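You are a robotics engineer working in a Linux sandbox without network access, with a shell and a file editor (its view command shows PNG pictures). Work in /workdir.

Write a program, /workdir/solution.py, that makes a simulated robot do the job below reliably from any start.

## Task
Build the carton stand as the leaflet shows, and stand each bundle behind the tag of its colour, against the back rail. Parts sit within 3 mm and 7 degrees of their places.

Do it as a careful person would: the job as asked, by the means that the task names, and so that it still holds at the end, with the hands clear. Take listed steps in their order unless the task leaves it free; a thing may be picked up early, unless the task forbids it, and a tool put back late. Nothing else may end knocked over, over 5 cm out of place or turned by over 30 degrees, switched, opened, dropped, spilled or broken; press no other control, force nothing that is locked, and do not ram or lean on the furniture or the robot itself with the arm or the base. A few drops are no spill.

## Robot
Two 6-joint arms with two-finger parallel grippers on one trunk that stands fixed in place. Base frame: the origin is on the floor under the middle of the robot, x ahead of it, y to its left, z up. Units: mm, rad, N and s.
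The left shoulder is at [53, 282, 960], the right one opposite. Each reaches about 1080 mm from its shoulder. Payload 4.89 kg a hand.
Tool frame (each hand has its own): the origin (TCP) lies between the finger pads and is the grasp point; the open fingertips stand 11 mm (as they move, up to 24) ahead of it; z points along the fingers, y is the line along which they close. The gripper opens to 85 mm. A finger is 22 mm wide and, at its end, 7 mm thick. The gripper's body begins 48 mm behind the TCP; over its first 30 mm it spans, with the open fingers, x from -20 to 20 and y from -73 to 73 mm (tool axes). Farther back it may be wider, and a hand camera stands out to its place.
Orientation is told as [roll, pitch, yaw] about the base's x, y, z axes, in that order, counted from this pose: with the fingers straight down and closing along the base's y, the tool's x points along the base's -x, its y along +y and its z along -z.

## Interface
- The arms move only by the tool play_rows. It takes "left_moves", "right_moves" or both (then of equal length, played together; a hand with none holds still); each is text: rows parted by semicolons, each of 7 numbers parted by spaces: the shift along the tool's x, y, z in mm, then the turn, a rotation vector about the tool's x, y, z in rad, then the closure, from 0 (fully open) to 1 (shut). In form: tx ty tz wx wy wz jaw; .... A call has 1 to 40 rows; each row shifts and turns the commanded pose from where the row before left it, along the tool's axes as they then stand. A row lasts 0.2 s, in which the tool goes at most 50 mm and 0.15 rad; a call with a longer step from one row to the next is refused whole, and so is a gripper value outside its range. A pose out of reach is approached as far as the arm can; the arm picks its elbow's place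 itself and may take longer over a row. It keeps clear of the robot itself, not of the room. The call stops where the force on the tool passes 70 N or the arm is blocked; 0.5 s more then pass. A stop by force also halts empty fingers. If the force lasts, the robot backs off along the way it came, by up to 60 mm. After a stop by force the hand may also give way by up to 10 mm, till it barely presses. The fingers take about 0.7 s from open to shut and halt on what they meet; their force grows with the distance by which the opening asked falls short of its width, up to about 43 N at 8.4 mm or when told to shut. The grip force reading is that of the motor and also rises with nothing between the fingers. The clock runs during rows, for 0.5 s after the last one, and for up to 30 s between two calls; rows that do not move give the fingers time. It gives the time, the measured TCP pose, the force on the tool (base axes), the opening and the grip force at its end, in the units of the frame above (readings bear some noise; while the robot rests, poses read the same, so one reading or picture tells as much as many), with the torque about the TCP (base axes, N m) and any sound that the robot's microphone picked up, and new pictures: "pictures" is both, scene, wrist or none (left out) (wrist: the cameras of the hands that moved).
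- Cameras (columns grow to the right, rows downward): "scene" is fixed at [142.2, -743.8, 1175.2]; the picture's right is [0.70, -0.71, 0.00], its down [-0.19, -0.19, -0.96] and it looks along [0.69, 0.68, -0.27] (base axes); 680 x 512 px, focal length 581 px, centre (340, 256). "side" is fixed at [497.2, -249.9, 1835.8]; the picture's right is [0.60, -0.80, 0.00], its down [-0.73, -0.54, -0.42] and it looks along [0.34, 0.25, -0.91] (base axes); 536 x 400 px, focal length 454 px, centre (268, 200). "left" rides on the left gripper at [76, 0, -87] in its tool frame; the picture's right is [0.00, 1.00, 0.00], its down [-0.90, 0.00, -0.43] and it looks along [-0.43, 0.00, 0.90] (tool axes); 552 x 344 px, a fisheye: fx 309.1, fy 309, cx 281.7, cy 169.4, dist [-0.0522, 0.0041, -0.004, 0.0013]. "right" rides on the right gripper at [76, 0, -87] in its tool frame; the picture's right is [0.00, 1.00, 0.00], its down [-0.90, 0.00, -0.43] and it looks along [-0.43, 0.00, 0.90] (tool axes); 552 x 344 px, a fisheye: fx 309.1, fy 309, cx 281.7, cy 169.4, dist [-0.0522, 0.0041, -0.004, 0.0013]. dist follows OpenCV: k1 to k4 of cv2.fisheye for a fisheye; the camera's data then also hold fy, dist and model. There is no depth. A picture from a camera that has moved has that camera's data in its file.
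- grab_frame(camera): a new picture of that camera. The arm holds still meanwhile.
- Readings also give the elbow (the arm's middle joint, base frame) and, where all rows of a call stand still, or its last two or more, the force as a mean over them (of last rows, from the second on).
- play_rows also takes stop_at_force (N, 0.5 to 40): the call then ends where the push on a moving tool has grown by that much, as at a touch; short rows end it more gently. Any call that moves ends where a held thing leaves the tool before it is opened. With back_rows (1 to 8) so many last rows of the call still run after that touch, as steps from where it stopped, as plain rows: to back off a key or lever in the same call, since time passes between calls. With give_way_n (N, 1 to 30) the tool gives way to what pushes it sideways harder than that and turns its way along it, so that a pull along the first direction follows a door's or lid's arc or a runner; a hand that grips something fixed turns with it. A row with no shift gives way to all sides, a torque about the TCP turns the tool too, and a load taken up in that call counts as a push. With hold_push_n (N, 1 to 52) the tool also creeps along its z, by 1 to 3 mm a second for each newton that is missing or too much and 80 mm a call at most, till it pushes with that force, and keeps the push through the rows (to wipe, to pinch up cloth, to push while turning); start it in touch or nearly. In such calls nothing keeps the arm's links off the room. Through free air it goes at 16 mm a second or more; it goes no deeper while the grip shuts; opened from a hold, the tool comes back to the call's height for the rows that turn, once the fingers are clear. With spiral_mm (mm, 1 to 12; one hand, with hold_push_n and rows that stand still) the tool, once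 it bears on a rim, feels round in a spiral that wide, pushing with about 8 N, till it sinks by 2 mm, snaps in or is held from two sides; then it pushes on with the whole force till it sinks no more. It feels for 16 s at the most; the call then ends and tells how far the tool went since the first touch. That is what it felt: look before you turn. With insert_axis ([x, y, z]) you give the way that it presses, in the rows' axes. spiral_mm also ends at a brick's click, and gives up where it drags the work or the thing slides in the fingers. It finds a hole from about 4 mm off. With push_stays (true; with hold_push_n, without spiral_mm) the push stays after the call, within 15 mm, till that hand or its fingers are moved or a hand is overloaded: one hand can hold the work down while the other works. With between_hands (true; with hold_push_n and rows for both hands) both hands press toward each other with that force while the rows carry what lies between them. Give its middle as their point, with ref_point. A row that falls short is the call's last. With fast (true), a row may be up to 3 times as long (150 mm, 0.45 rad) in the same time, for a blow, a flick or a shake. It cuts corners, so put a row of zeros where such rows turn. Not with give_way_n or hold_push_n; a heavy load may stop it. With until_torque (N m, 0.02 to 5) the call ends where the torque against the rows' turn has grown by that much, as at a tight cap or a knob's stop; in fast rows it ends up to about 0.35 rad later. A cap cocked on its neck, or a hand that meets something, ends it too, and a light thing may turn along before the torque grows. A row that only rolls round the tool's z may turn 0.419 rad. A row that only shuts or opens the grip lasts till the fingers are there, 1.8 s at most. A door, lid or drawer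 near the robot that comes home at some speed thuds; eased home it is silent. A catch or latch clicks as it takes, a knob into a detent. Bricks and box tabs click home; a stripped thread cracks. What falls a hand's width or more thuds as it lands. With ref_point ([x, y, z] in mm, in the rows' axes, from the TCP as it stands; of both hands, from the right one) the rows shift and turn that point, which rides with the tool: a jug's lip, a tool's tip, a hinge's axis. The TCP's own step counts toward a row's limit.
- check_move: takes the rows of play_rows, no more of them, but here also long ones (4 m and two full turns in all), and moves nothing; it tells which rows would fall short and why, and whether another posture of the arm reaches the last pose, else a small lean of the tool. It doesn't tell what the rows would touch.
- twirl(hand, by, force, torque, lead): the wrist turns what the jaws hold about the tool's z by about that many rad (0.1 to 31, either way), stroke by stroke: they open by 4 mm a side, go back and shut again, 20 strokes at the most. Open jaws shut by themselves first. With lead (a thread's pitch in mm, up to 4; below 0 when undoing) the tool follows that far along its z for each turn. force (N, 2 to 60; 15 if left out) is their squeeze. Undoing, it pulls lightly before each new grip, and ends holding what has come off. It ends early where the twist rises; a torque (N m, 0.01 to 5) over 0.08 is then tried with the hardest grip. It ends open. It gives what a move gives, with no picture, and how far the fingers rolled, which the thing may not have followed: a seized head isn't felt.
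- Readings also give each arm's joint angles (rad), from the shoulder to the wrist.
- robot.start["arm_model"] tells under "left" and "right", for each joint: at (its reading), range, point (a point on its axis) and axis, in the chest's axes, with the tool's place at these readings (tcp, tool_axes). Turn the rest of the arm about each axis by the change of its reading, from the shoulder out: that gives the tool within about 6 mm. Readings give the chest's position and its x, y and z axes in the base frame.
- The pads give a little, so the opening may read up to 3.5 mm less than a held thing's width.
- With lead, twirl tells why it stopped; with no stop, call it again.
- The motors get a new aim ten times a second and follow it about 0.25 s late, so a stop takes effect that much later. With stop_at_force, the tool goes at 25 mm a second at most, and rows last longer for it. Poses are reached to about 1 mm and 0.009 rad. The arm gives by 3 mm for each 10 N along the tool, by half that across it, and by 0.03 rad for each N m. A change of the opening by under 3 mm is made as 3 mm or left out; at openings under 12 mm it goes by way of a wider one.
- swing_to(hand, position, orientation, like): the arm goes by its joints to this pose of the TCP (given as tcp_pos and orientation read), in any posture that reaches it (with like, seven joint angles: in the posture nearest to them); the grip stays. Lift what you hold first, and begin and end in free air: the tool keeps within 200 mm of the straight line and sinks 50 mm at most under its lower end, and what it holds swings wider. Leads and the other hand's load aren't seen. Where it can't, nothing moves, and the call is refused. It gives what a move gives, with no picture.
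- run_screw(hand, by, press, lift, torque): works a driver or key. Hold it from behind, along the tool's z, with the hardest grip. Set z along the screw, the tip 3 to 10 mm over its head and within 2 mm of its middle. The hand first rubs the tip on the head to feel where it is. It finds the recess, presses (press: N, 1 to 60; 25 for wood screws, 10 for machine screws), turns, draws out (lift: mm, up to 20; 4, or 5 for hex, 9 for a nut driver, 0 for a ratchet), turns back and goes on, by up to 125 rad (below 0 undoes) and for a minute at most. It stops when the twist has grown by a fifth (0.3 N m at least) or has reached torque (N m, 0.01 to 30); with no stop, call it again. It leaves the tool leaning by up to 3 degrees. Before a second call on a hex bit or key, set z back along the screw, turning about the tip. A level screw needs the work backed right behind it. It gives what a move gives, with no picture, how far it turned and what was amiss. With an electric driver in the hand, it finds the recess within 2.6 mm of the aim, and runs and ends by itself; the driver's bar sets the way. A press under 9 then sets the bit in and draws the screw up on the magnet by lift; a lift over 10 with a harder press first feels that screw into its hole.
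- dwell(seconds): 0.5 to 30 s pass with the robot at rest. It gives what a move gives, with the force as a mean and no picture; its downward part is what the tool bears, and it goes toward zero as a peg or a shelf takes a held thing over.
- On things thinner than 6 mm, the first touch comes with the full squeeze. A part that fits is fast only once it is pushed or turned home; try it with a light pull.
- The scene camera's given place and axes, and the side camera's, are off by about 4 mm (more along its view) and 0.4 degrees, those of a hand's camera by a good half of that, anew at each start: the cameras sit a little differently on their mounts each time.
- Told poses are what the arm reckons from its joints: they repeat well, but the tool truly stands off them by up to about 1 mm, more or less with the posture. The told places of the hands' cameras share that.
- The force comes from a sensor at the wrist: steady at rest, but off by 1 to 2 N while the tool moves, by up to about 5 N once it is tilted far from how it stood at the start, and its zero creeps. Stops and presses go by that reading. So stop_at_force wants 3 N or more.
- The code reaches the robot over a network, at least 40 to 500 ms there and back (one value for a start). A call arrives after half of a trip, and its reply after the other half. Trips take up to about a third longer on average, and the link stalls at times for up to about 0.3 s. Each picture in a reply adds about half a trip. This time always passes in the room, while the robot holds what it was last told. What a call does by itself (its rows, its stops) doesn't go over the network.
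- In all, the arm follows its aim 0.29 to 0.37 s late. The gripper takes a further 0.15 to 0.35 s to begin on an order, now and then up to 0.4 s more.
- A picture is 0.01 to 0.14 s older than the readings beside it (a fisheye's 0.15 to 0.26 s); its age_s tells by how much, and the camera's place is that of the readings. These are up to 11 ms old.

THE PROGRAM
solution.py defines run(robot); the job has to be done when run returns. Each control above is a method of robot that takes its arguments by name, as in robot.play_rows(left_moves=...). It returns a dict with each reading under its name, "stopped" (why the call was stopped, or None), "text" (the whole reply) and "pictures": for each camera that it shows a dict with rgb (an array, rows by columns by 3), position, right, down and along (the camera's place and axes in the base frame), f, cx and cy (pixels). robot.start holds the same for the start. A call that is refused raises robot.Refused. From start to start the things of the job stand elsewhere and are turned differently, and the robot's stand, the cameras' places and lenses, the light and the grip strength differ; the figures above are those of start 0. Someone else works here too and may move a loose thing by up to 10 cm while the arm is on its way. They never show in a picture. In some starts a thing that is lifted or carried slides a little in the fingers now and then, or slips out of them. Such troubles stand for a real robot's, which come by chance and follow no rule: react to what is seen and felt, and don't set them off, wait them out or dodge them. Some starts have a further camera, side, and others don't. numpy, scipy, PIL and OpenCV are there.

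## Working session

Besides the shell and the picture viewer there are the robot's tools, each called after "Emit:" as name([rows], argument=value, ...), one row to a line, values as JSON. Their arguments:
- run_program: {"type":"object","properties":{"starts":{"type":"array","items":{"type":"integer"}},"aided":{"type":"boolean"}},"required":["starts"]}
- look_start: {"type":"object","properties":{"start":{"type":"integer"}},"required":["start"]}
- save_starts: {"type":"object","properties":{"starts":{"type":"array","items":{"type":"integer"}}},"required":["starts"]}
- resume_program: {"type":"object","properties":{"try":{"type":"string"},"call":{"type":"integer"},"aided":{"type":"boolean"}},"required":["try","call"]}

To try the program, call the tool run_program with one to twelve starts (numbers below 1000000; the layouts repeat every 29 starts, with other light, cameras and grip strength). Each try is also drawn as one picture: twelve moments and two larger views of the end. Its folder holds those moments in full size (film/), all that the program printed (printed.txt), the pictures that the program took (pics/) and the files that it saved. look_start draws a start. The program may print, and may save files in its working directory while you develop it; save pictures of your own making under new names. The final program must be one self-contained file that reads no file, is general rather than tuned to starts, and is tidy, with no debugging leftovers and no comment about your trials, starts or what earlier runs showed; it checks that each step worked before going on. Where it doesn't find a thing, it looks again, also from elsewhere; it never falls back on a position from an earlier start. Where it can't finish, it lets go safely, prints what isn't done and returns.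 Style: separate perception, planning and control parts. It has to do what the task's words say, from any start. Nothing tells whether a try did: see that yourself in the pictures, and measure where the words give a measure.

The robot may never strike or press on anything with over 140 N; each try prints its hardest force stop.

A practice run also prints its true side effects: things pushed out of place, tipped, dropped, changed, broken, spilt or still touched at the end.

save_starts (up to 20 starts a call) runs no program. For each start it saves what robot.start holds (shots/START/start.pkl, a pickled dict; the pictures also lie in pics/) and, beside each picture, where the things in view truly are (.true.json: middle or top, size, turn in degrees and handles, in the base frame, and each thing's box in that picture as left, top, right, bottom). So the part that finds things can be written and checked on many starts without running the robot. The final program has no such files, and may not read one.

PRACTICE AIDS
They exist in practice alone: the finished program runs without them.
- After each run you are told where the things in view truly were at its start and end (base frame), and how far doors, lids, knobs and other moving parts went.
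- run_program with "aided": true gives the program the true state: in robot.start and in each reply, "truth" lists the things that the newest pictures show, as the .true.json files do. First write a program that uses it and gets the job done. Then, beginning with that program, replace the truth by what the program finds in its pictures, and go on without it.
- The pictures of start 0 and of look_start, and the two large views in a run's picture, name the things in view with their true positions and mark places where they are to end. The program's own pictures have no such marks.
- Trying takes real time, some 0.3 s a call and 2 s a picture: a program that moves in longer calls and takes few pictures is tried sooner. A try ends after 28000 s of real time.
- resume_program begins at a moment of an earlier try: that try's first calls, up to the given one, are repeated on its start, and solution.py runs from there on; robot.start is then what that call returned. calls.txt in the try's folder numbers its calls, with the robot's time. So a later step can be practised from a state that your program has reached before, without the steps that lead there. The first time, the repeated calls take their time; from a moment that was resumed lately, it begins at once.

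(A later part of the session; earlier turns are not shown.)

```bash
cd /workdir; sed -n 330,620p src/d_perception.py
```

```text
    headings = np.arange(0, np.pi / 2 if shape.kind == "base" else np.pi, step)
    scores = np.array([cv2.matchTemplate(flat.astype(np.float32), top_pattern(shape, heading, cell)[0], cv2.TM_CCORR)
                       for heading in headings])
    best, which = scores.max(0), scores.argmax(0)
    guesses = []
    while len(guesses) < count and best.max() > 0.08:
        row, column = np.unravel_index(best.argmax(), best.shape)
        guesses.append(pose((xs[column + pad], ys[row + pad], origin_z), turn(headings[which[row, column]] * Z)))
        cv2.circle(best, (int(column), int(row)), int(14 / cell), 0, -1)
    return guesses


def tinted_cells(views, tint, cells, others):
    """For a block of points in space: which have the tint in the views that see them, from well apart."""
    likeness, shown = [], []
    for view in views:
        pixels = view.project(cells.reshape(-1, *cells.shape[2:]))
        shown.append(view.lens.shows(pixels).ravel())
        likeness.append(sample(view.likeness(tint), pixels).ravel() * shown[-1])
    likely = np.flatnonzero(np.sum(likeness, 0) > 0.2 * np.maximum(np.sum(shown, 0), 4))
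    likeness, shown, points = np.array(likeness)[:, likely], np.array(shown)[:, likely], cells.reshape(-1, 3)[likely]
    for view, row in zip(views, shown):
        hiding = Boxes.joined([view.blind, others]).grown(1.2)
        for first in range(0, len(points), 1000):
            row[first:first + 1000] &= ~hiding.hides(view.pose[:3, 3], points[first:first + 1000])
    votes, count = shown & (likeness > 0.3), shown.sum(0)
    sights = sum(row[:, None] * unit(points - view.pose[:3, 3]) for view, row in zip(views, votes))
    parallax = votes.sum(0) - np.linalg.norm(sights, axis=1)
    mean = np.exp((shown * np.log(likeness + 0.1)).sum(0) / (count + 1e-9))
    tinted = np.zeros(cells.shape[:3], bool)
    tinted.flat[likely] = (votes.sum(0) >= 3) & (parallax > 0.08) & (mean > 0.35 + 0.3 / (count + 1))
    return tinted


def search_fallen(views, shape, spot, level, others, cell=3.0):
    """First guesses at the shape's pose, best first, however it may lie round this spot.

    Poses are drawn by chance through the space that has the shape's tint, and the best are bred on.
    """
    size = np.array([130, 130, 56])
    corner = np.r_[spot[:2] - cell * size[:2] / 2, level - cell / 2]
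    tinted = tinted_cells(views, shape.tint, corner + cell * np.indices(size).transpose(1, 2, 3, 0), others)
    tinted = np.pad(tinted[1:-1, 1:-1, 1:-1], 1)
    if tinted.sum() < 10:
        return []
    distance, chance = distance_transform_edt(~tinted) * cell, np.random.default_rng(0)
    some = chance.choice(np.flatnonzero(shape.tints == shape.tint), 40, replace=False)
    off = np.cross(shape.along, Y)[some] if shape.wires else 0.75 * (shape.outward + shape.normals)[some]
    core = shape.points[some] - shape.middle - (0 if shape.wires else 2 * off)
    probes = np.vstack([core, core + 10 * off])

    def scores(middles, rotations, blur):
        at = (middles[:, None] + probes @ rotations.transpose(0, 2, 1) - corner) / cell
        inner, outer = np.split(distance[tuple(np.clip(np.round(at).astype(int), 0, size - 1).transpose(2, 0, 1))], 2, 1)
        return (np.exp(-0.5 * (inner / blur) ** 2) * (at[:, :len(core), 2] > -1)).mean(1) - 0.5 * (outer == 0).mean(1)

    draws = 80000
    rotations = Rotation.from_quat(chance.normal(size=(draws, 4))).as_matrix()
    middles = corner + cell * chance.choice(np.argwhere(tinted), draws) - np.einsum("nij,nj->ni", rotations, chance.choice(core, draws))
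    worth = scores(middles, rotations, 8)
    for blur, keep in ((8, 1200), (7, 800), (6, 500), (5, 300), (4, 200), (3, 150), (2.5, 100), (2, 60), (2, 60)):
        best = np.argsort(-worth)[:keep].repeat(30)
        twists = chance.normal(0, 0.7 * blur, (len(best), 6)) * chance.random((len(best), 1))
        middles = middles[best] + twists[:, :3]
        rotations = Rotation.from_rotvec(twists[:, 3:] / core.std(0).max() / 1.5).as_matrix() @ rotations[best]
        worth = scores(middles, rotations, blur)
        best = worth.reshape(keep, 30).argmax(1) + 30 * np.arange(keep)
        middles, rotations, worth = middles[best], rotations[best], worth[best]
    guesses = []
    for k in np.argsort(-worth):
        guess = pose(middles[k], rotations[k]) @ pose(-shape.middle)
        if all(np.linalg.norm(apply(guess, shape.points[some])[:, None] - apply(other, shape.points), axis=2).min(1).max() > 5
               for other in guesses):
            guesses.append(guess)
    return guesses[:8]


# ---- Keeping track of the parts ------------------------------------------------------

def resting(shape, where, level):
    """The nearest pose in which the shape lies flat on a top at this level."""
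    axis = np.argmax(abs(where[2, :3]))
    up = where[:3, axis] * np.sign(where[2, axis])
    flat = pose(where[:3, 3], turn(unit(np.cross(up, Z)) * np.arccos(min(up[2], 1))) @ where[:3, :3])
    return shifted(flat, (level - shape.boxes.at(flat).corners()[..., 2].min()) * Z)


def holder_at(scene, part, where):
    """The piece of holder round a part, if at this pose it stands in one."""
    floor = scene.level + HOLDER_FLOOR
    on_base = abs(apply(inverse(scene.base.pose), where[:3, 3])[:2]).max() < BASE_HALF
    if part.kind not in HOLDER_PIECES or on_base or where[2, 2] < 0.98 or abs(where[2, 3] - floor) > 5:
        return None
    return Boxes.spanning(HOLDER_PIECES[part.kind]).at(resting(part.shape, where, floor))


def note(scene, part, where):
    """Notes where a part is; one that all but lies flat on the board, the base or its holder's floor is taken to."""
    on_base, holder = inverse(scene.base.pose) @ where, holder_at(scene, part, where)
    part.pose, part.lost_at = where, None
    part.seat = on_base if any(close(on_base, place, 8, 10 * DEG) for place in part.places) else None
    part.holder = holder or part.holder
    for height in () if part.seat is not None else (HOLDER_FLOOR,) if holder else (0, BASE_THICKNESS):
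        flat = resting(part.shape, where, scene.level + height)
        if close(where, flat, 2.0, 1.5 * DEG):
            part.pose = flat


def right_way_up(shape, where, views, blockers):
    """Of the two ways in which a box can lie here: that with a tag's letter where it belongs, else the more upright."""
    ways = [where, where @ pose(2 * shape.middle, turn(np.pi * X))] if shape.kind != "hoop" else [where]
    merits = np.array([way[2, 2] for way in ways])
    for view in views if shape.kind == "tag" else ():
        facing = unit(apply(inverse(where), view.pose[:3, 3]))[0]
        letter = [(np.sign(facing) * TAG_SIZE[0] / 2, y, LETTER_HEIGHT + z) for y in range(-8, 9, 2) for z in range(-6, 7, 2)]
        patches = np.array([apply(way, letter) for way in ways])
        hidden = Boxes.joined([blockers, view.blind]).hides(view.pose[:3, 3], patches.reshape(-1, 3))
        if not hidden.any() and view.lens.shows(view.project(patches)).all():
            merits += abs(facing) * sample(view.rgb, view.project(patches)).min(2).mean(1) / 3
    return ways[merits.argmax()]


def fit_part(scene, part, views, guess, trials):
    """Fits one part by itself; trials are (leeway, reaches), the likeliest first."""
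    others = Boxes.joined([scene.solids(without=[part]), holder_at(scene, part, guess) or Boxes()])
    trials = [([Item(part.shape, guess, leeway)], reaches) for leeway, reaches in trials]
    return likeliest(clearest(views, part.shape, guess, others), trials, others)[0]


def track(scene, part, views):
    """Brings a part's pose up to date, or takes it as lost where the views show that it is no longer there.

    What sits in the stand can hardly move and is often all but hidden, so it takes more to think otherwise of it.
    """
    result = fit_part(scene, part, views, part.pose, ((STILL, NEAR), (RESTING, FAR), (FREE, FAR)))
    if refuted(result, 30 if part.seat is None else 130):
        part.lose()
    elif convincing(result) if part.seat is None else beyond_doubt(result) and not close(result.pose, part.pose, 2.5, 3 * DEG):
        note(scene, part, result.pose)


def stand_items(scene, where, leeway, without=None):
    """The base at this pose, with the parts that sit in it."""
    return [Item(scene.base.shape, where, leeway)] + [Item(part.shape, where @ part.seat, RIDING, rides=True)
                                                      for part in scene.seated() if part is not without]


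def round_stand(scene, without=None):
    return scene.solids(without=[scene.base, *scene.seated(), without])


def track_stand(scene, views):
    """Brings the base's pose up to date; False where the views show that it is no longer there."""
    base = scene.base
    trials = [(stand_items(scene, base.pose, leeway), reaches) for leeway, reaches in ((STILL, NEAR), (RESTING, FAR))]
    result = likeliest(clearest(views, base.shape, base.pose, Boxes()), trials, round_stand(scene))[0]
    if convincing(result):
        scene.set_base(resting(base.shape, result.pose, scene.level))
    return not refuted(result)


def fit_by_stand(scene, part, views, guesses):
    """Fits a part together with the stand, so that the cameras' own errors cancel; gives its pose or None.

    guesses are (item, reaches) for the part, the likeliest first.
    """
    base = scene.base
    trials = [(stand_items(scene, base.pose, STILL if reaches is not FAR else RESTING, part) + [item], reaches)
              for item, reaches in guesses]
    stand, *_, result = likeliest(views, trials, round_stand(scene, part))
    if refuted(stand) or not convincing(result):
        return None
    scene.set_base(resting(base.shape, stand.pose, scene.level))
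    return base.pose @ inverse(stand.pose) @ result.pose


def guesses_in_hand(arm):
    """How the held part may lie: as it was gripped, slid between the pads, or swung round in them."""
    part, pivot = arm.held, arm.held.pose @ arm.grip.site
    poses = [pivot @ pose(rotation=turn(swing * Y)) @ inverse(arm.grip.site) for swing in (0, 0.2, -0.2, 0.45, -0.45)]
    return [(Item(part.shape, part.pose, PINCHED, pivot), NEAR)] + [(Item(part.shape, where, SLIDING, pivot), FAR) for where in poses]


def guesses_in_place(scene, part, place):
    """How a part may lie that was let go in this place: seated, or caught on the way."""
    where = scene.base.pose @ place
    pivot = where @ pose(ENTRY_DEPTH[part.kind] / 2 * Z)
    return [(Item(part.shape, where, SEATED + ROLLING * (part.kind == "hoop"), pivot), MIDDLING),
            (Item(part.shape, where, FREE), FAR)]


def locate_base(scene, views, levels, area):
    """Searches the area for the base, on a top near one of these levels; tells whether it was found."""
    shape, others, fits = scene.base.shape, round_stand(scene), []
    for level in levels:
        for guess in search_upright(views, shape, level, area, 1, others):
            rough = fit(views, [Item(shape, guess, AT_ANY_HEIGHT)], others, (16, 12, 8, 6))[0].pose
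            for quarter in range(4):
                turned = rough @ pose(rotation=turn(quarter * np.pi / 2 * Z))
                fits.append(fit(views, stand_items(scene, turned, AT_ANY_HEIGHT), others, FAR[1:])[0])
    best = max(filter(convincing, fits), key=lambda result: result.support, default=None)
    if best is None or best.support < 0.8:
        return False
    scene.level = scene.level or best.pose[2, 3] - BASE_THICKNESS
    scene.set_base(resting(shape, best.pose, scene.level))
    return True


def calibrate(scene, views):
    """Finds how the cameras truly sit on the hands, from views of the base; tells whether they showed it."""
    base, mounts = scene.base, {}
    result = fit(views, [Item(base.shape, base.pose, AT_ANY_HEIGHT)], Boxes(), (8, 6, 4, 3, 2, 1.5, 1), mounts)[0]
    if result.support < 0.8:
        return False
    for hand, mount in mounts.items():
        scene.arms[hand].camera_fix = scene.arms[hand].camera_fix @ mount
    scene.level = result.pose[2, 3] - BASE_THICKNESS
    scene.set_base(resting(base.shape, result.pose, scene.level))
    return True


def locate(scene, parts, views):
    """Searches for these parts, which look alike: in their places, fallen, or upright on the board or in their holder."""
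    def taken():
        return Boxes.joined(part.boxes().grown(2) for part in scene.located()[1:])

    def accept(result):
        if waiting and shape.boxes.at(result.pose).distance_to(taken()) > -5:
            part = waiting.pop(0)
            note(scene, part, right_way_up(shape, result.pose, views, scene.solids(without=[part])))

    shape, waiting, doubtful = parts[0].shape, list(parts), []
    lost = [part for part in parts if part.lost_at is not None]
    x, y = scene.base.pose[:2, 3]
    level = scene.level + (HOLDER_FLOOR if shape.kind in HOLDER_PIECES else 0)
    guesses = [(scene.base.pose @ place, FREE / 2) for part in lost[:1] for place in part.places[::2]]
    screens = Boxes.joined([scene.solids(), scene.behind(45)])
    guesses += [(guess, FREE) for part in lost for guess in search_fallen(views, shape, part.lost_at, scene.level, screens)]
    guesses += [(guess, RESTING) for guess in search_upright(views, shape, level, (x - 330, x + 230, y - 560, y + 560),
                                                             30 if shape.kind == "hoop" else 8, taken())]
    for guess, leeway in guesses:
        if waiting and shape.boxes.at(guess).distance_to(taken()) > -7:
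            result = fit_part(scene, waiting[0], views, guess, ((leeway, FAR),))
            if beyond_doubt(result):
                accept(result)
            elif convincing(result) and result.count > 60:
                doubtful.append(result)
    for result in sorted(doubtful, key=lambda result: -result.support * result.count ** 0.25):
        accept(result)


def take_stock(scene, views):
    """Searches the views for the parts that are missing; tags come last, as the bands have their colours."""
    groups = [[part] for part in (*scene.bundles[::-1], scene.rail)] + [scene.hoops]
    for step in (groups, [[tag] for tag in scene.tags]):
        known = -1
        while known < len(scene.located()) and (step is groups or all(part.pose is not None for part in scene.bundles)):
            known = len(scene.located())
            for group in step:
                missing = [part for part in group if part.pose is None]
                if missing:
                    locate(scene, missing, views)


def review(scene, views):
    """Brings up to date all that is not in a hand, the bundles in their bays closely; tells whether the base was seen."""
    x, y = scene.base.pose[:2, 3]
    if not (track_stand(scene, views) or locate_base(scene, views, [scene.level], (x - 160, x + 160, y - 160, y + 160))):
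        return False
    for part in scene.located()[1:]:
        if not scene.holder_of(part):
            track(scene, part, views)
    for bundle in (bundle for bundle in scene.bundles if bundle.seat is not None):
        best = clearest(views, bundle.shape, bundle.pose, scene.solids(without=[bundle]))
        seen = fit_by_stand(scene, bundle, best, [(Item(bundle.shape, bundle.pose, RESTING), MIDDLING)])
        note(scene, bundle, bundle.pose if seen is None else seen)
    return True
```

```bash
cd /workdir; cat src/e_planning.py
```

```text
# ======================================================================================
# Planning
# ======================================================================================

REACH = 814.0  # the longest stretch that the arm is sent to
CLEAR, SNUG = 10.0, 1.5  # the room kept while travelling, and the least room on a straight way in or out
SLIDE = 4.0  # by so much a load may have slid in the fingers unseen
HANDS_APART = 12.0  # the least room between the two grippers
PAD_HALF = 11.0  # a grip's point lies this far from the pads' tips and sides
SKIM = 1.7  # the room between the fingertips and the level of a part's underside
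SIGHT = turn(-13 * DEG * Y) @ Z  # the middle of what the camera sees past the fingers, in tool axes


def in_reach(hand, tool, spare=0.0):
    stand = posture(hand, tool)
    return 330 < stand.stretch < REACH - spare and stand.bend > 0.5 + spare / 100 and abs(stand.roll) < 3.0 - spare / 50


class Space:
    """The room that one arm has among the things that it must not touch, and beside the other arm."""

    def __init__(self, hand, *solids, other_arm=Boxes()):
        self.hand, self.solids, self.other_arm = hand, Boxes.joined(solids), other_arm

    def rooms(self, tool, gap, load=Boxes()):
        if not in_reach(self.hand, tool):
            return np.full(2, -np.inf)
        body = Boxes.joined([body_boxes(self.hand, tool, gap), load.at(tool)])
        return np.array([body.distance_to(self.solids), body.distance_to(self.other_arm)])

    def room(self, tool, gap, load=Boxes()):
        return self.rooms(tool, gap, load).min()


def space_of(scene, arm):
    """The arm's space as things stand now."""
    return Space(arm.hand, scene.solids(without=[arm.held]), scene.fence, other_arm=scene.other(arm).boxes().grown(CLEAR))


# ---- Paths ---------------------------------------------------------------------------

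def rest_pose(scene, hand):
    return pose((440, SHOULDERS[hand][1], scene.level + TALLEST + 120), FINGERS_DOWN)


def raised(hand, tool, height, axes=(1, 1, 0)):
    """The pose lifted to this height, and drawn in along these axes as far as the arm's reach asks."""
    tool = shifted(tool, max(0, height - tool[2, 3]) * Z)
    inward = unit((SHOULDERS[hand] - tool[:3, 3]) * axes)
    drawn = (shifted(tool, distance * inward) for distance in range(0, 200, 4))
    return next((at for at in drawn if posture(hand, at).stretch < REACH - 3), tool)


def unwound(hand, a, b):
    """Poses after a, up to b, between which the last joint keeps within its range."""
    first, last = posture(hand, a).roll, posture(hand, b).roll
    if max(abs(last - first), gap_between(a, b)[1]) < 2.6:
        return [b]
    middle = pose((a[:3, 3] + b[:3, 3]) / 2, frame(a[:3, 1], a[:3, 2] + b[:3, 2]))
    return [middle @ pose(rotation=turn(((first + last) / 2 - posture(hand, middle).roll) * Z)), b]


def passable(space, corners, gap, load, clear=CLEAR - 1):
    """Whether the straight ways between the poses keep clear; close to a tight end they may be as tight."""
    ends = [(tool[:3, 3], np.maximum(space.rooms(tool, gap, load), (-6, -40)) - 1) for tool in (corners[0], corners[-1])]
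    samples = [(a, b, share) for a, b in zip(corners, corners[1:])
               for share in np.linspace(0, 1, int(max(np.divide(gap_between(a, b), (10, 0.06)))) + 2)[1:]]
    for a, b, share in itertools.chain(*(samples[first::6] for first in (0, 3, 1, 4, 2, 5))):
        tool = between(a, b, share)
        needed = np.min([rooms + 0.1 * np.linalg.norm(tool[:3, 3] - end) for end, rooms in ends], 0)
        if (space.rooms(tool, gap, load) < np.minimum(needed, clear)).any():
            return False
    return True


def leading_through(hand, corners):
    return [corners[0]] + [tool for a, b in zip(corners, corners[1:]) for tool in unwound(hand, a, b)]


def plain_route(space, start, goal, gap, load):
    """The straight way, or the lowest clear way up, across and down, with half the room if need be; or None."""
    ways = [[]]
    for rise, axes in itertools.product(range(20, 240, 15), ((1, 0, 0), (1, 1, 0), (0, 1, 0))):
        way = [raised(space.hand, end, min(start[2, 3], goal[2, 3]) + rise, axes) for end in (start, goal)]
        ways += [way] if not np.array_equal(way, ways[-1]) else []
    for clear, way in itertools.product((CLEAR - 1, CLEAR / 2), ways):
        corners = leading_through(space.hand, [start, *way, goal])
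        if passable(space, corners, gap, load, clear):
            return corners
    return None


def winding_route(space, start, goal, gap, load):
    """Grows clear ways from both ends, mostly upward and toward the robot, until two meet; a load stays over the bench."""
    chance, front = np.random.default_rng(0), min(start[0, 3], goal[0, 3]) - 70 if len(load.centres) else 0
    trees = [[start]], [[goal]]
    for attempt in range(500):
        own, other = trees[attempt % 2], trees[1 - attempt % 2]
        way = own[chance.integers(len(own))]
        step = nudged(way[-1], chance.normal((-30, 0, 25, 0, 0, 0), (45, 45, 30, 0.12, 0.12, 0.2)) * chance.uniform(0.3, 1.5))
        if step[0, 3] < front or space.room(step, gap, load) < CLEAR or not passable(space, [way[-1], step], gap, load):
            continue
        own.append(way + [step])
        nearest = min(other, key=lambda way: np.linalg.norm((way[-1] - step)[:3, 3]))
        link = leading_through(space.hand, [step, nearest[-1]])
        if passable(space, link, gap, load):
            corners = way + link + nearest[-2::-1]
            return corners[::-1] if attempt % 2 else corners
    return None


def in_the_way(scene, arm, tools):
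    """Whether the other arm stands too close to any of these poses of the arm's tool."""
    return any(space_of(scene, arm).rooms(tool, FULL_GAP)[1] < CLEAR for tool in tools)


def route(scene, arm, goals, finder):
    """The corners of a clear way to the first of the goals that the finder gets to, or None."""
    space, load = space_of(scene, arm), arm.load().grown(SLIDE)
    for goal in goals:
        corners = space.room(goal, arm.gap, load) > 0 and finder(space, arm.tool, goal, arm.gap, load)
        if corners:
            return corners[1:]
    return None


def way_out(space, tool, direction, gap, least, load=None):
    """The tightest spot on the straight way out from the pose, and the pose at which all comes free."""
    tightest = np.inf
    for distance in range(0, 200, 10):
        at = shifted(tool, distance * direction)
        room = space.room(at, gap)
        tightest = min(tightest, room)
        if tightest < least:
            break
        if (distance >= 50 and room >= CLEAR) if load is None else space.room(at, gap, load) >= CLEAR:
            return tightest, at
    return -np.inf, None


# ---- Grips ---------------------------------------------------------------------------

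# The fingers come along down, close along axis and may reach as far as ahead past the point.
Site = namedtuple("Site", "point axis down width ahead cost")
GRIP_DEPTHS = {"tag": (9,), "rail": (7,), "bundle": (13, 7)}


def hoop_sites():
    """On the bar, best in its middle and from above, or else on a leg; square to the wire, which turns flat to the pads."""
    spots = [((x, 0, HOOP_BAR), X, -Z, (x / 15) ** 2) for x in (0, 15, -15)]
    spots += [((side * HOOP_HALF_SPAN, 0, z), Z, -side * X, 5 + abs(z - 56) / 16) for side in (1, -1) for z in (20, 40, 56)]
    for (point, wire, down, cost), quarter in itertools.product(spots, (-1, 0, 1)):
        rolling = turn(quarter * np.pi / 2 * wire)
        yield Site(np.array(point), rolling @ Y, rolling @ down, 6.0, np.inf, cost)
        if quarter:
            yield Site(np.array(point), rolling @ Y, rolling @ down, 6.0, WIRE_RADIUS - SKIM, cost + 4)


def block_sites(shape):
    """Across each side that is narrow enough, from each face; best across the narrowest, in the middle."""
    half = shape.boxes.halves[0]
    for (closing, coming, along), side in itertools.product(itertools.permutations(range(3)), (1, -1)):
        axis, down, aside, width = np.eye(3)[closing], side * np.eye(3)[coming], np.eye(3)[along], 2 * half[closing]
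        steps = int(max(half[along] - PAD_HALF, 0) / 13)
        for step, (n, depth) in itertools.product(range(-steps, steps + 1), enumerate(GRIP_DEPTHS[shape.kind])):
            depth = min(depth, half[coming])
            cost = (step / (2 if shape.kind == "bundle" else 4)) ** 2 + 1.5 * n + 3 * (half[closing] > half.min())
            if width < FULL_GAP - 20:
                yield Site(shape.middle + 13 * step * aside - (half[coming] - depth) * down, axis, down, width,
                           2 * half[coming] - depth - SKIM, cost + 3 * (down[2] > -1))


@lru_cache(maxsize=None)
def grips(shape):
    """Each site with the fingers at each slant, and the camera on either side of them."""
    found = []
    for site, slant in itertools.product(hoop_sites() if shape.wires else block_sites(shape), np.arange(-60, 61, 10) * DEG):
        pointing, skims = turn(slant * site.axis) @ site.down, site.ahead < 3
        too_deep = max(0, PAD_HALF * (np.cos(slant) + abs(np.sin(slant))) - site.ahead)
        position = site.point - (fingertip(site.width) - PAD_HALF) * pointing - too_deep * site.down
        found += [Grip(inverse(pose(position, frame(side * site.axis, pointing))), site.width,
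                       pose(site.point, frame(site.axis, site.down)), skims, site.cost + 8 * skims * abs(slant))
                  for side in (1, -1)]
    return found


def tool_for(grip, where):
    """The tool's pose when it has this grip on a part at this pose."""
    return where @ inverse(grip.in_hand)


# ---- Moving one part -----------------------------------------------------------------

# free is where the opened gripper is clear of the part, lifted where the held part is clear of all else.
Access = namedtuple("Access", "room opening free lifted")
Pick = namedtuple("Pick", "cost part hand grip access place")
Put = namedtuple("Put", "cost part hand grip access place drop_off")
Pass = namedtuple("Pass", "cost part hand grip access meeting release")

EASY = 10.0  # the cost of a plan that is not worth bettering
SLANTED_WAYS = [unit(np.array([np.cos(heading), np.sin(heading), rise]))
                for rise in (1.0, 0.25) for heading in np.arange(8) * np.pi / 4]


def approach(space, body, tool, width, least):
    """The roomiest opening and straight way with which the empty gripper gets round the body, or None."""
    beside, best = Space(space.hand, space.solids, body, other_arm=space.other_arm), None
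    for margin, direction in itertools.product((9, 5.5, 3.5, 2.5), (-tool[:3, 2], Z)):
        if best is None or margin > best.room + 0.3:
            room, free = way_out(beside, tool, direction, width + 2 * margin, least)
            if free is not None and (best is None or room > best.room):
                best = Access(room, width + 2 * margin, free, tool)
    return best


def leaning_drop_offs(part, place):
    """Where the rail or a tag may be let go, each with a cost, if no arm can hold it upright in its place.

    It leans, entered only as far as its play allows; let go, it slides home.
    """
    axes = {"rail": (Y,), "tag": (X, Y)}.get(part.kind, ())
    for lean, side, axis in itertools.product((4, 6, 8, 10, 12, 14), (1, -1), axes):
        entered = min(8.0, 0.8 / np.tan(lean * DEG)) * Z
        leaning = pose(entered / 2, turn(side * lean * DEG * axis)) @ pose(-entered / 2)
        yield shifted(place, ENTRY_DEPTH[part.kind] * Z - entered) @ leaning, lean


class Mover:
    """Plans the next move of one part, as things stand."""

    def __init__(self, scene, part):
        self.scene, self.part, self.holder, self.places = scene, part, scene.holder_of(part), free_places(scene, part)
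        parked = [body_boxes(hand, rest_pose(scene, hand), FULL_GAP).grown(2 * CLEAR) for hand in HANDS]
        self.spaces = {hand: Space(hand, scene.solids(without=[part]), scene.fence, other_arm=other)
                       for hand, other in zip(HANDS, parked[::-1])}
        self.neighbours = Boxes.joined(other.boxes() for other in scene.located() if other not in (part, scene.base))

    def strain(self, hand, tool):
        """A cost for how awkward a pose is for the arm."""
        if tool[2, 2] > -0.35 or not in_reach(hand, tool, spare=0 if self.holder else 4):
            return np.inf
        stand = posture(hand, tool)
        return (4 * (1 + tool[2, 2]) + max(0, stand.stretch - 780) / 30 + (stand.roll / np.pi) ** 2
                + self.scene.aversion(hand, tool))

    def holds(self, where):
        """The (cost, hand, grip) that reach the part at this pose, cheapest first."""
        options = ((grip.cost + self.strain(hand, tool_for(grip, where)), hand, grip)
                   for grip in grips(self.part.shape) for hand in HANDS)
        return sorted((option for option in options if option[0] < np.inf), key=lambda option: option[0])

    def snags(self, body, shift):
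        """Whether the part would catch on another as it is shifted."""
        gaps = [body.at(pose(share * shift)).distance_to(self.neighbours)
                for share in np.linspace(0, 1, int(np.linalg.norm(shift) / 3) + 2)]
        return min(gaps) < min(gaps[0], 0) - 2.5

    def access(self, hand, grip, where, ways=(Z,)):
        """How the gripper gets to and from the part at this pose, empty and holding it, or None."""
        space, tool, boxes = self.spaces[hand], tool_for(grip, where), self.part.shape.boxes
        least = -SNUG if self.holder and hand == self.holder.hand else -0.5 if grip.skims else SNUG
        for way in ways if space.room(tool, grip.width) >= least else ():
            room, lifted = way_out(space, tool, way, grip.width, least, boxes.at(grip.in_hand).grown(SLIDE))
            if lifted is not None and not self.snags(boxes.at(where), (lifted - tool)[:3, 3]):
                empty = approach(space, boxes.at(where), tool, grip.width, least)
                return empty and empty._replace(room=min(room, empty.room), lifted=lifted)
        return None

    def pick(self, cost, hand, grip, place):
        sunk = self.part.seat is not None or holder_at(self.scene, self.part, self.part.pose)
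        access = self.access(hand, grip, self.part.pose, [Z] if sunk else [Z, *SLANTED_WAYS])
        return access and Pick(cost + 12 / max(access.room, 1), self.part, hand, grip, access, place)

    def put(self, cost, hand, grip, place, drop_off):
        where = self.scene.base.pose @ drop_off
        if self.part.shape.boxes.at(where).distance_to(self.neighbours) < -2.5:
            return None
        access = self.access(hand, grip, where)
        return access and Put(cost + 12 / max(access.room, 1), self.part, hand, grip, access, place, drop_off)

    def direct(self, drop_offs):
        """The best Pick, or Put for a part in hand, by which one hand takes it to a (place, drop-off, cost); or None."""
        base, options, plans = self.scene.base.pose, [], []
        holds = [(0, self.holder.hand, self.holder.grip)] if self.holder else self.holds(self.part.pose)
        for place, drop_off, extra in drop_offs:
            extra += gap_between(self.part.pose, base @ place)[1]
            options += [(cost + extra + self.strain(hand, tool_for(grip, base @ drop_off)), hand, grip, place, drop_off)
                        for cost, hand, grip in holds]
        for cost, hand, grip, place, drop_off in sorted(options, key=lambda option: option[0]):
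            if cost == np.inf or len(plans) >= 12 or any(cost + 2.5 > plan.cost for plan in plans):
                break
            if self.holder or self.spaces[hand].room(tool_for(grip, self.part.pose), grip.width) > -SNUG:
                plan = self.put(cost, hand, grip, place, drop_off)
                plan = self.pick(plan.cost, hand, grip, place) if plan and not self.holder else plan
                plans += [plan] if plan else []
        return min(plans, key=lambda plan: plan.cost, default=None)

    def to_first_place(self):
        return self.direct([(place, place, 0) for place in self.places[:2]])

    def to_other_place(self):
        return self.direct([(place, place, 0) for place in self.places[2:]])

    def leaning(self):
        return self.direct([(place, *drop_off) for place in self.places for drop_off in leaning_drop_offs(self.part, place)])

    def meeting(self, giver, taker):
        """The Pass between the hands and grips of these two plans, low over the base's near side; or None."""
        scene, boxes, pair = self.scene, self.part.shape.boxes, (giver, taker)
        tools = [inverse(each.grip.in_hand) for each in pair]
        grippers = [gripper_boxes(round(each.grip.width + 11)).at(tool) for each, tool in zip(pair, tools)]
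        if tools[0][:3, 2] @ tools[1][:3, 2] < -0.55 or grippers[0].distance_to(grippers[1]) < HANDS_APART + SNUG:
            return None
        leftward = np.subtract(*(apply(tool, -WRIST_TO_TCP * Z) for tool in tools)) * (1 if giver.hand == "left" else -1)
        level = FINGERS_DOWN @ frame(leftward, tools[0][:3, 2] + tools[1][:3, 2]).T
        options = []
        for back, height, yaw, pitch in itertools.product((50, 95, 140), (110, 160, 230), (0, 25, -25), (0, 20)):
            spot = (scene.base.pose[0, 3] - back, scene.base.pose[1, 3] / 2, scene.level + height)
            where = pose(spot, turn(yaw * DEG * Z) @ turn(-pitch * DEG * Y) @ level) @ pose(-self.part.shape.middle)
            options.append(((back + height) / 40 + sum(self.strain(each.hand, where @ tool) for each, tool in zip(pair, tools)), where))
        for cost, where in sorted(options, key=lambda option: option[0]):
            if cost == np.inf or self.spaces[giver.hand].room(where @ tools[0], giver.grip.width, boxes.at(giver.grip.in_hand)) < 2 * CLEAR:
                continue
            ways = []
            for each, other in (pair, pair[::-1]):
                beside = body_boxes(other.hand, tool_for(other.grip, where), other.grip.width).grown(HANDS_APART / 2)
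                space = Space(each.hand, self.spaces[each.hand].solids, other_arm=beside)
                ways.append(approach(space, boxes.at(where), tool_for(each.grip, where), each.grip.width, 5))
            if all(ways):
                return Pass(cost, self.part, taker.hand, taker.grip, ways[1], where, ways[0])
        return None

    def by_both_hands(self):
        """The Pick, or the Pass for a part in hand, by which it gets to a place through both hands; or None."""
        def first(count, plans):
            return list(itertools.islice(filter(None, plans), count))

        takers = [put for hand in HANDS for place in self.places for put in first(
            40 // len(self.places), (self.put(*hold, place, place) for hold in self.holds(self.scene.base.pose @ place) if hold[1] == hand))]
        if self.holder:
            givers = [Pick(0, self.part, self.holder.hand, self.holder.grip, None, None)]
        else:
            holds = self.holds(self.part.pose)
            givers = [pick for hand in HANDS for pick in first(50, (self.pick(*hold, None) for hold in holds if hold[1] == hand))]
        pairs = [(giver, taker) for giver in givers for taker in takers if giver.hand != taker.hand]
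        for giver, taker in sorted(pairs, key=lambda pair: pair[0].cost + pair[1].cost):
            plan = self.meeting(giver, taker)
            if plan:
                return plan if self.holder else giver._replace(place=taker.place)
        return None

    def back(self):
        """The Put that returns the part in hand to where it was taken from, or None."""
        origin = self.holder and inverse(self.scene.base.pose) @ self.part.picked_at
        return self.holder and self.direct([(origin, origin, 0)])


def free_places(scene, part):
    """The places left for the part: first the one that it was meant for, or else the farthest from it and the robot."""
    taken = [other.seat for other in scene.seated() if other.kind == part.kind and other is not part]
    places = [place for place in part.places if all(abs((place - seat)[1, 3]) > 20 for seat in taken)]
    if part.goal is None:
        return sorted(places, key=lambda place: -sum(gap_between(scene.base.pose @ place, end)[0] for end in (part.pose, pose())))
    return sorted(places, key=lambda place: round(abs((place - part.goal)[1, 3])))


def parts_due(scene):
    """The part in hand, or else the parts that the leaflet's next step still lacks."""
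    held = [arm.held for arm in scene.arms.values() if arm.held]
    nearest_first = sorted(scene.hoops, key=lambda hoop: gap_between(hoop.pose, scene.base.pose)[0])
    for step in (held, nearest_first, [scene.rail], scene.tags, scene.bundles):
        due = [part for part in step if not part.in_place()]
        if due:
            return due
    return []


def next_move(scene, due):
    """A move for one of these parts by the simplest means that there is, first for those that were handled; or None."""
    movers = [Mover(scene, part) for part in due]
    groups = [[mover] for mover in movers if mover.part.picked_at is not None]
    groups.append([mover for mover in movers if mover.part.picked_at is None])
    means = (Mover.to_first_place, Mover.to_other_place, Mover.leaning, Mover.by_both_hands, Mover.back)
    for group, plan_for in itertools.product(groups, means):
        plans = []
        for plan in filter(None, map(plan_for, group)):
            plans.append(plan)
            if plan.cost < EASY:
                break
        if plans:
            return min(plans, key=lambda plan: plan.cost)
    return None


# ---- Viewpoints ----------------------------------------------------------------------

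def viewpoints(hand, target, distances):
    turns = itertools.product(range(-180, 180, 30), range(-45, 61, 15), (-30, 0, 30))
    for (yaw, pitch, lean), distance in itertools.product(turns, distances):
        rotation = turn(yaw * DEG * Z) @ turn(-pitch * DEG * Y) @ turn(lean * DEG * X) @ FINGERS_DOWN
        tool = pose(target - rotation @ (CAMERA_ON_TOOL[:3, 3] + distance * SIGHT), rotation)
        if tool[2, 2] < -0.45 and in_reach(hand, tool, spare=10):
            yield tool


def best_viewpoints(scene, space, arm, candidates, badness):
    """The few best of the tool's poses by their badness and the way there, best first."""
    def travel(tool):
        rolled = posture(arm.hand, tool).roll - posture(arm.hand, arm.tool).roll
        return np.linalg.norm((tool - arm.tool)[:3, 3]) / 400 + np.linalg.norm((tool - arm.tool)[:3, 2]) + abs(rolled) / 3

    rated = []
    for cost, tool in sorted(((travel(tool), tool) for tool in candidates), key=lambda pair: pair[0]):
        if len(rated) >= 8 and cost + 0.6 > min(total for total, _ in rated):
            break
        if space.room(tool, arm.gap) >= 2 * CLEAR:
            rated.append((cost + badness(tool) + scene.aversion(arm.hand, tool), tool))
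    return [tool for _, tool in sorted(rated, key=lambda pair: pair[0])[:8]]


def knowledge(arm, tool, shape, where, blockers):
    """What a picture from this pose of the tool would tell of the shape's pose, as a normal matrix."""
    hiding = Boxes.joined([blockers, body_boxes(arm.hand, tool, arm.gap, with_camera=False)])
    rows = lever(outline(arm.lens, tool @ CAMERA_ON_TOOL, shape, where, hiding), pose(where[:3, 3]))
    return rows.T @ rows


def doubt(normal, leeway):
    """How far off, in mm, a pose would be that is known this well."""
    variances = np.diag(np.linalg.inv(normal + np.diag(leeway ** -2.0)))
    return np.sqrt(variances @ [1, 1, 1, 40 ** 2, 40 ** 2, 40 ** 2])


def watching_poses(scene, watcher, part, passing):
    """Poses from which the free hand sees both the base and the part, best first.

    They leave the other hand room to go through the passing poses.
    """
    worker, base = scene.other(watcher), scene.base
    swept = [body_boxes(worker.hand, tool, worker.gap).grown(CLEAR) for tool in (worker.tool, *passing)]
    space = Space(watcher.hand, scene.solids(), scene.fence, *swept)
    before_part = Boxes.joined([scene.solids(without=[part]), worker.boxes()])
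    before_base = Boxes.joined([scene.solids(without=[base]), worker.boxes()])
    own = knowledge(worker, worker.tool, part.shape, part.pose, scene.solids(without=[part]))

    def badness(tool):
        of_part = knowledge(watcher, tool, part.shape, part.pose, before_part)
        of_base = knowledge(watcher, tool, base.shape, base.pose, before_base)
        return 4 * doubt(own + of_part, FREE) + doubt(of_part, FREE) + 4 * doubt(of_base, RESTING)

    target = apply(part.pose, part.shape.middle / 2)
    return best_viewpoints(scene, space, watcher, [watcher.tool, *viewpoints(watcher.hand, target, (200, 260, 330))], badness)
```

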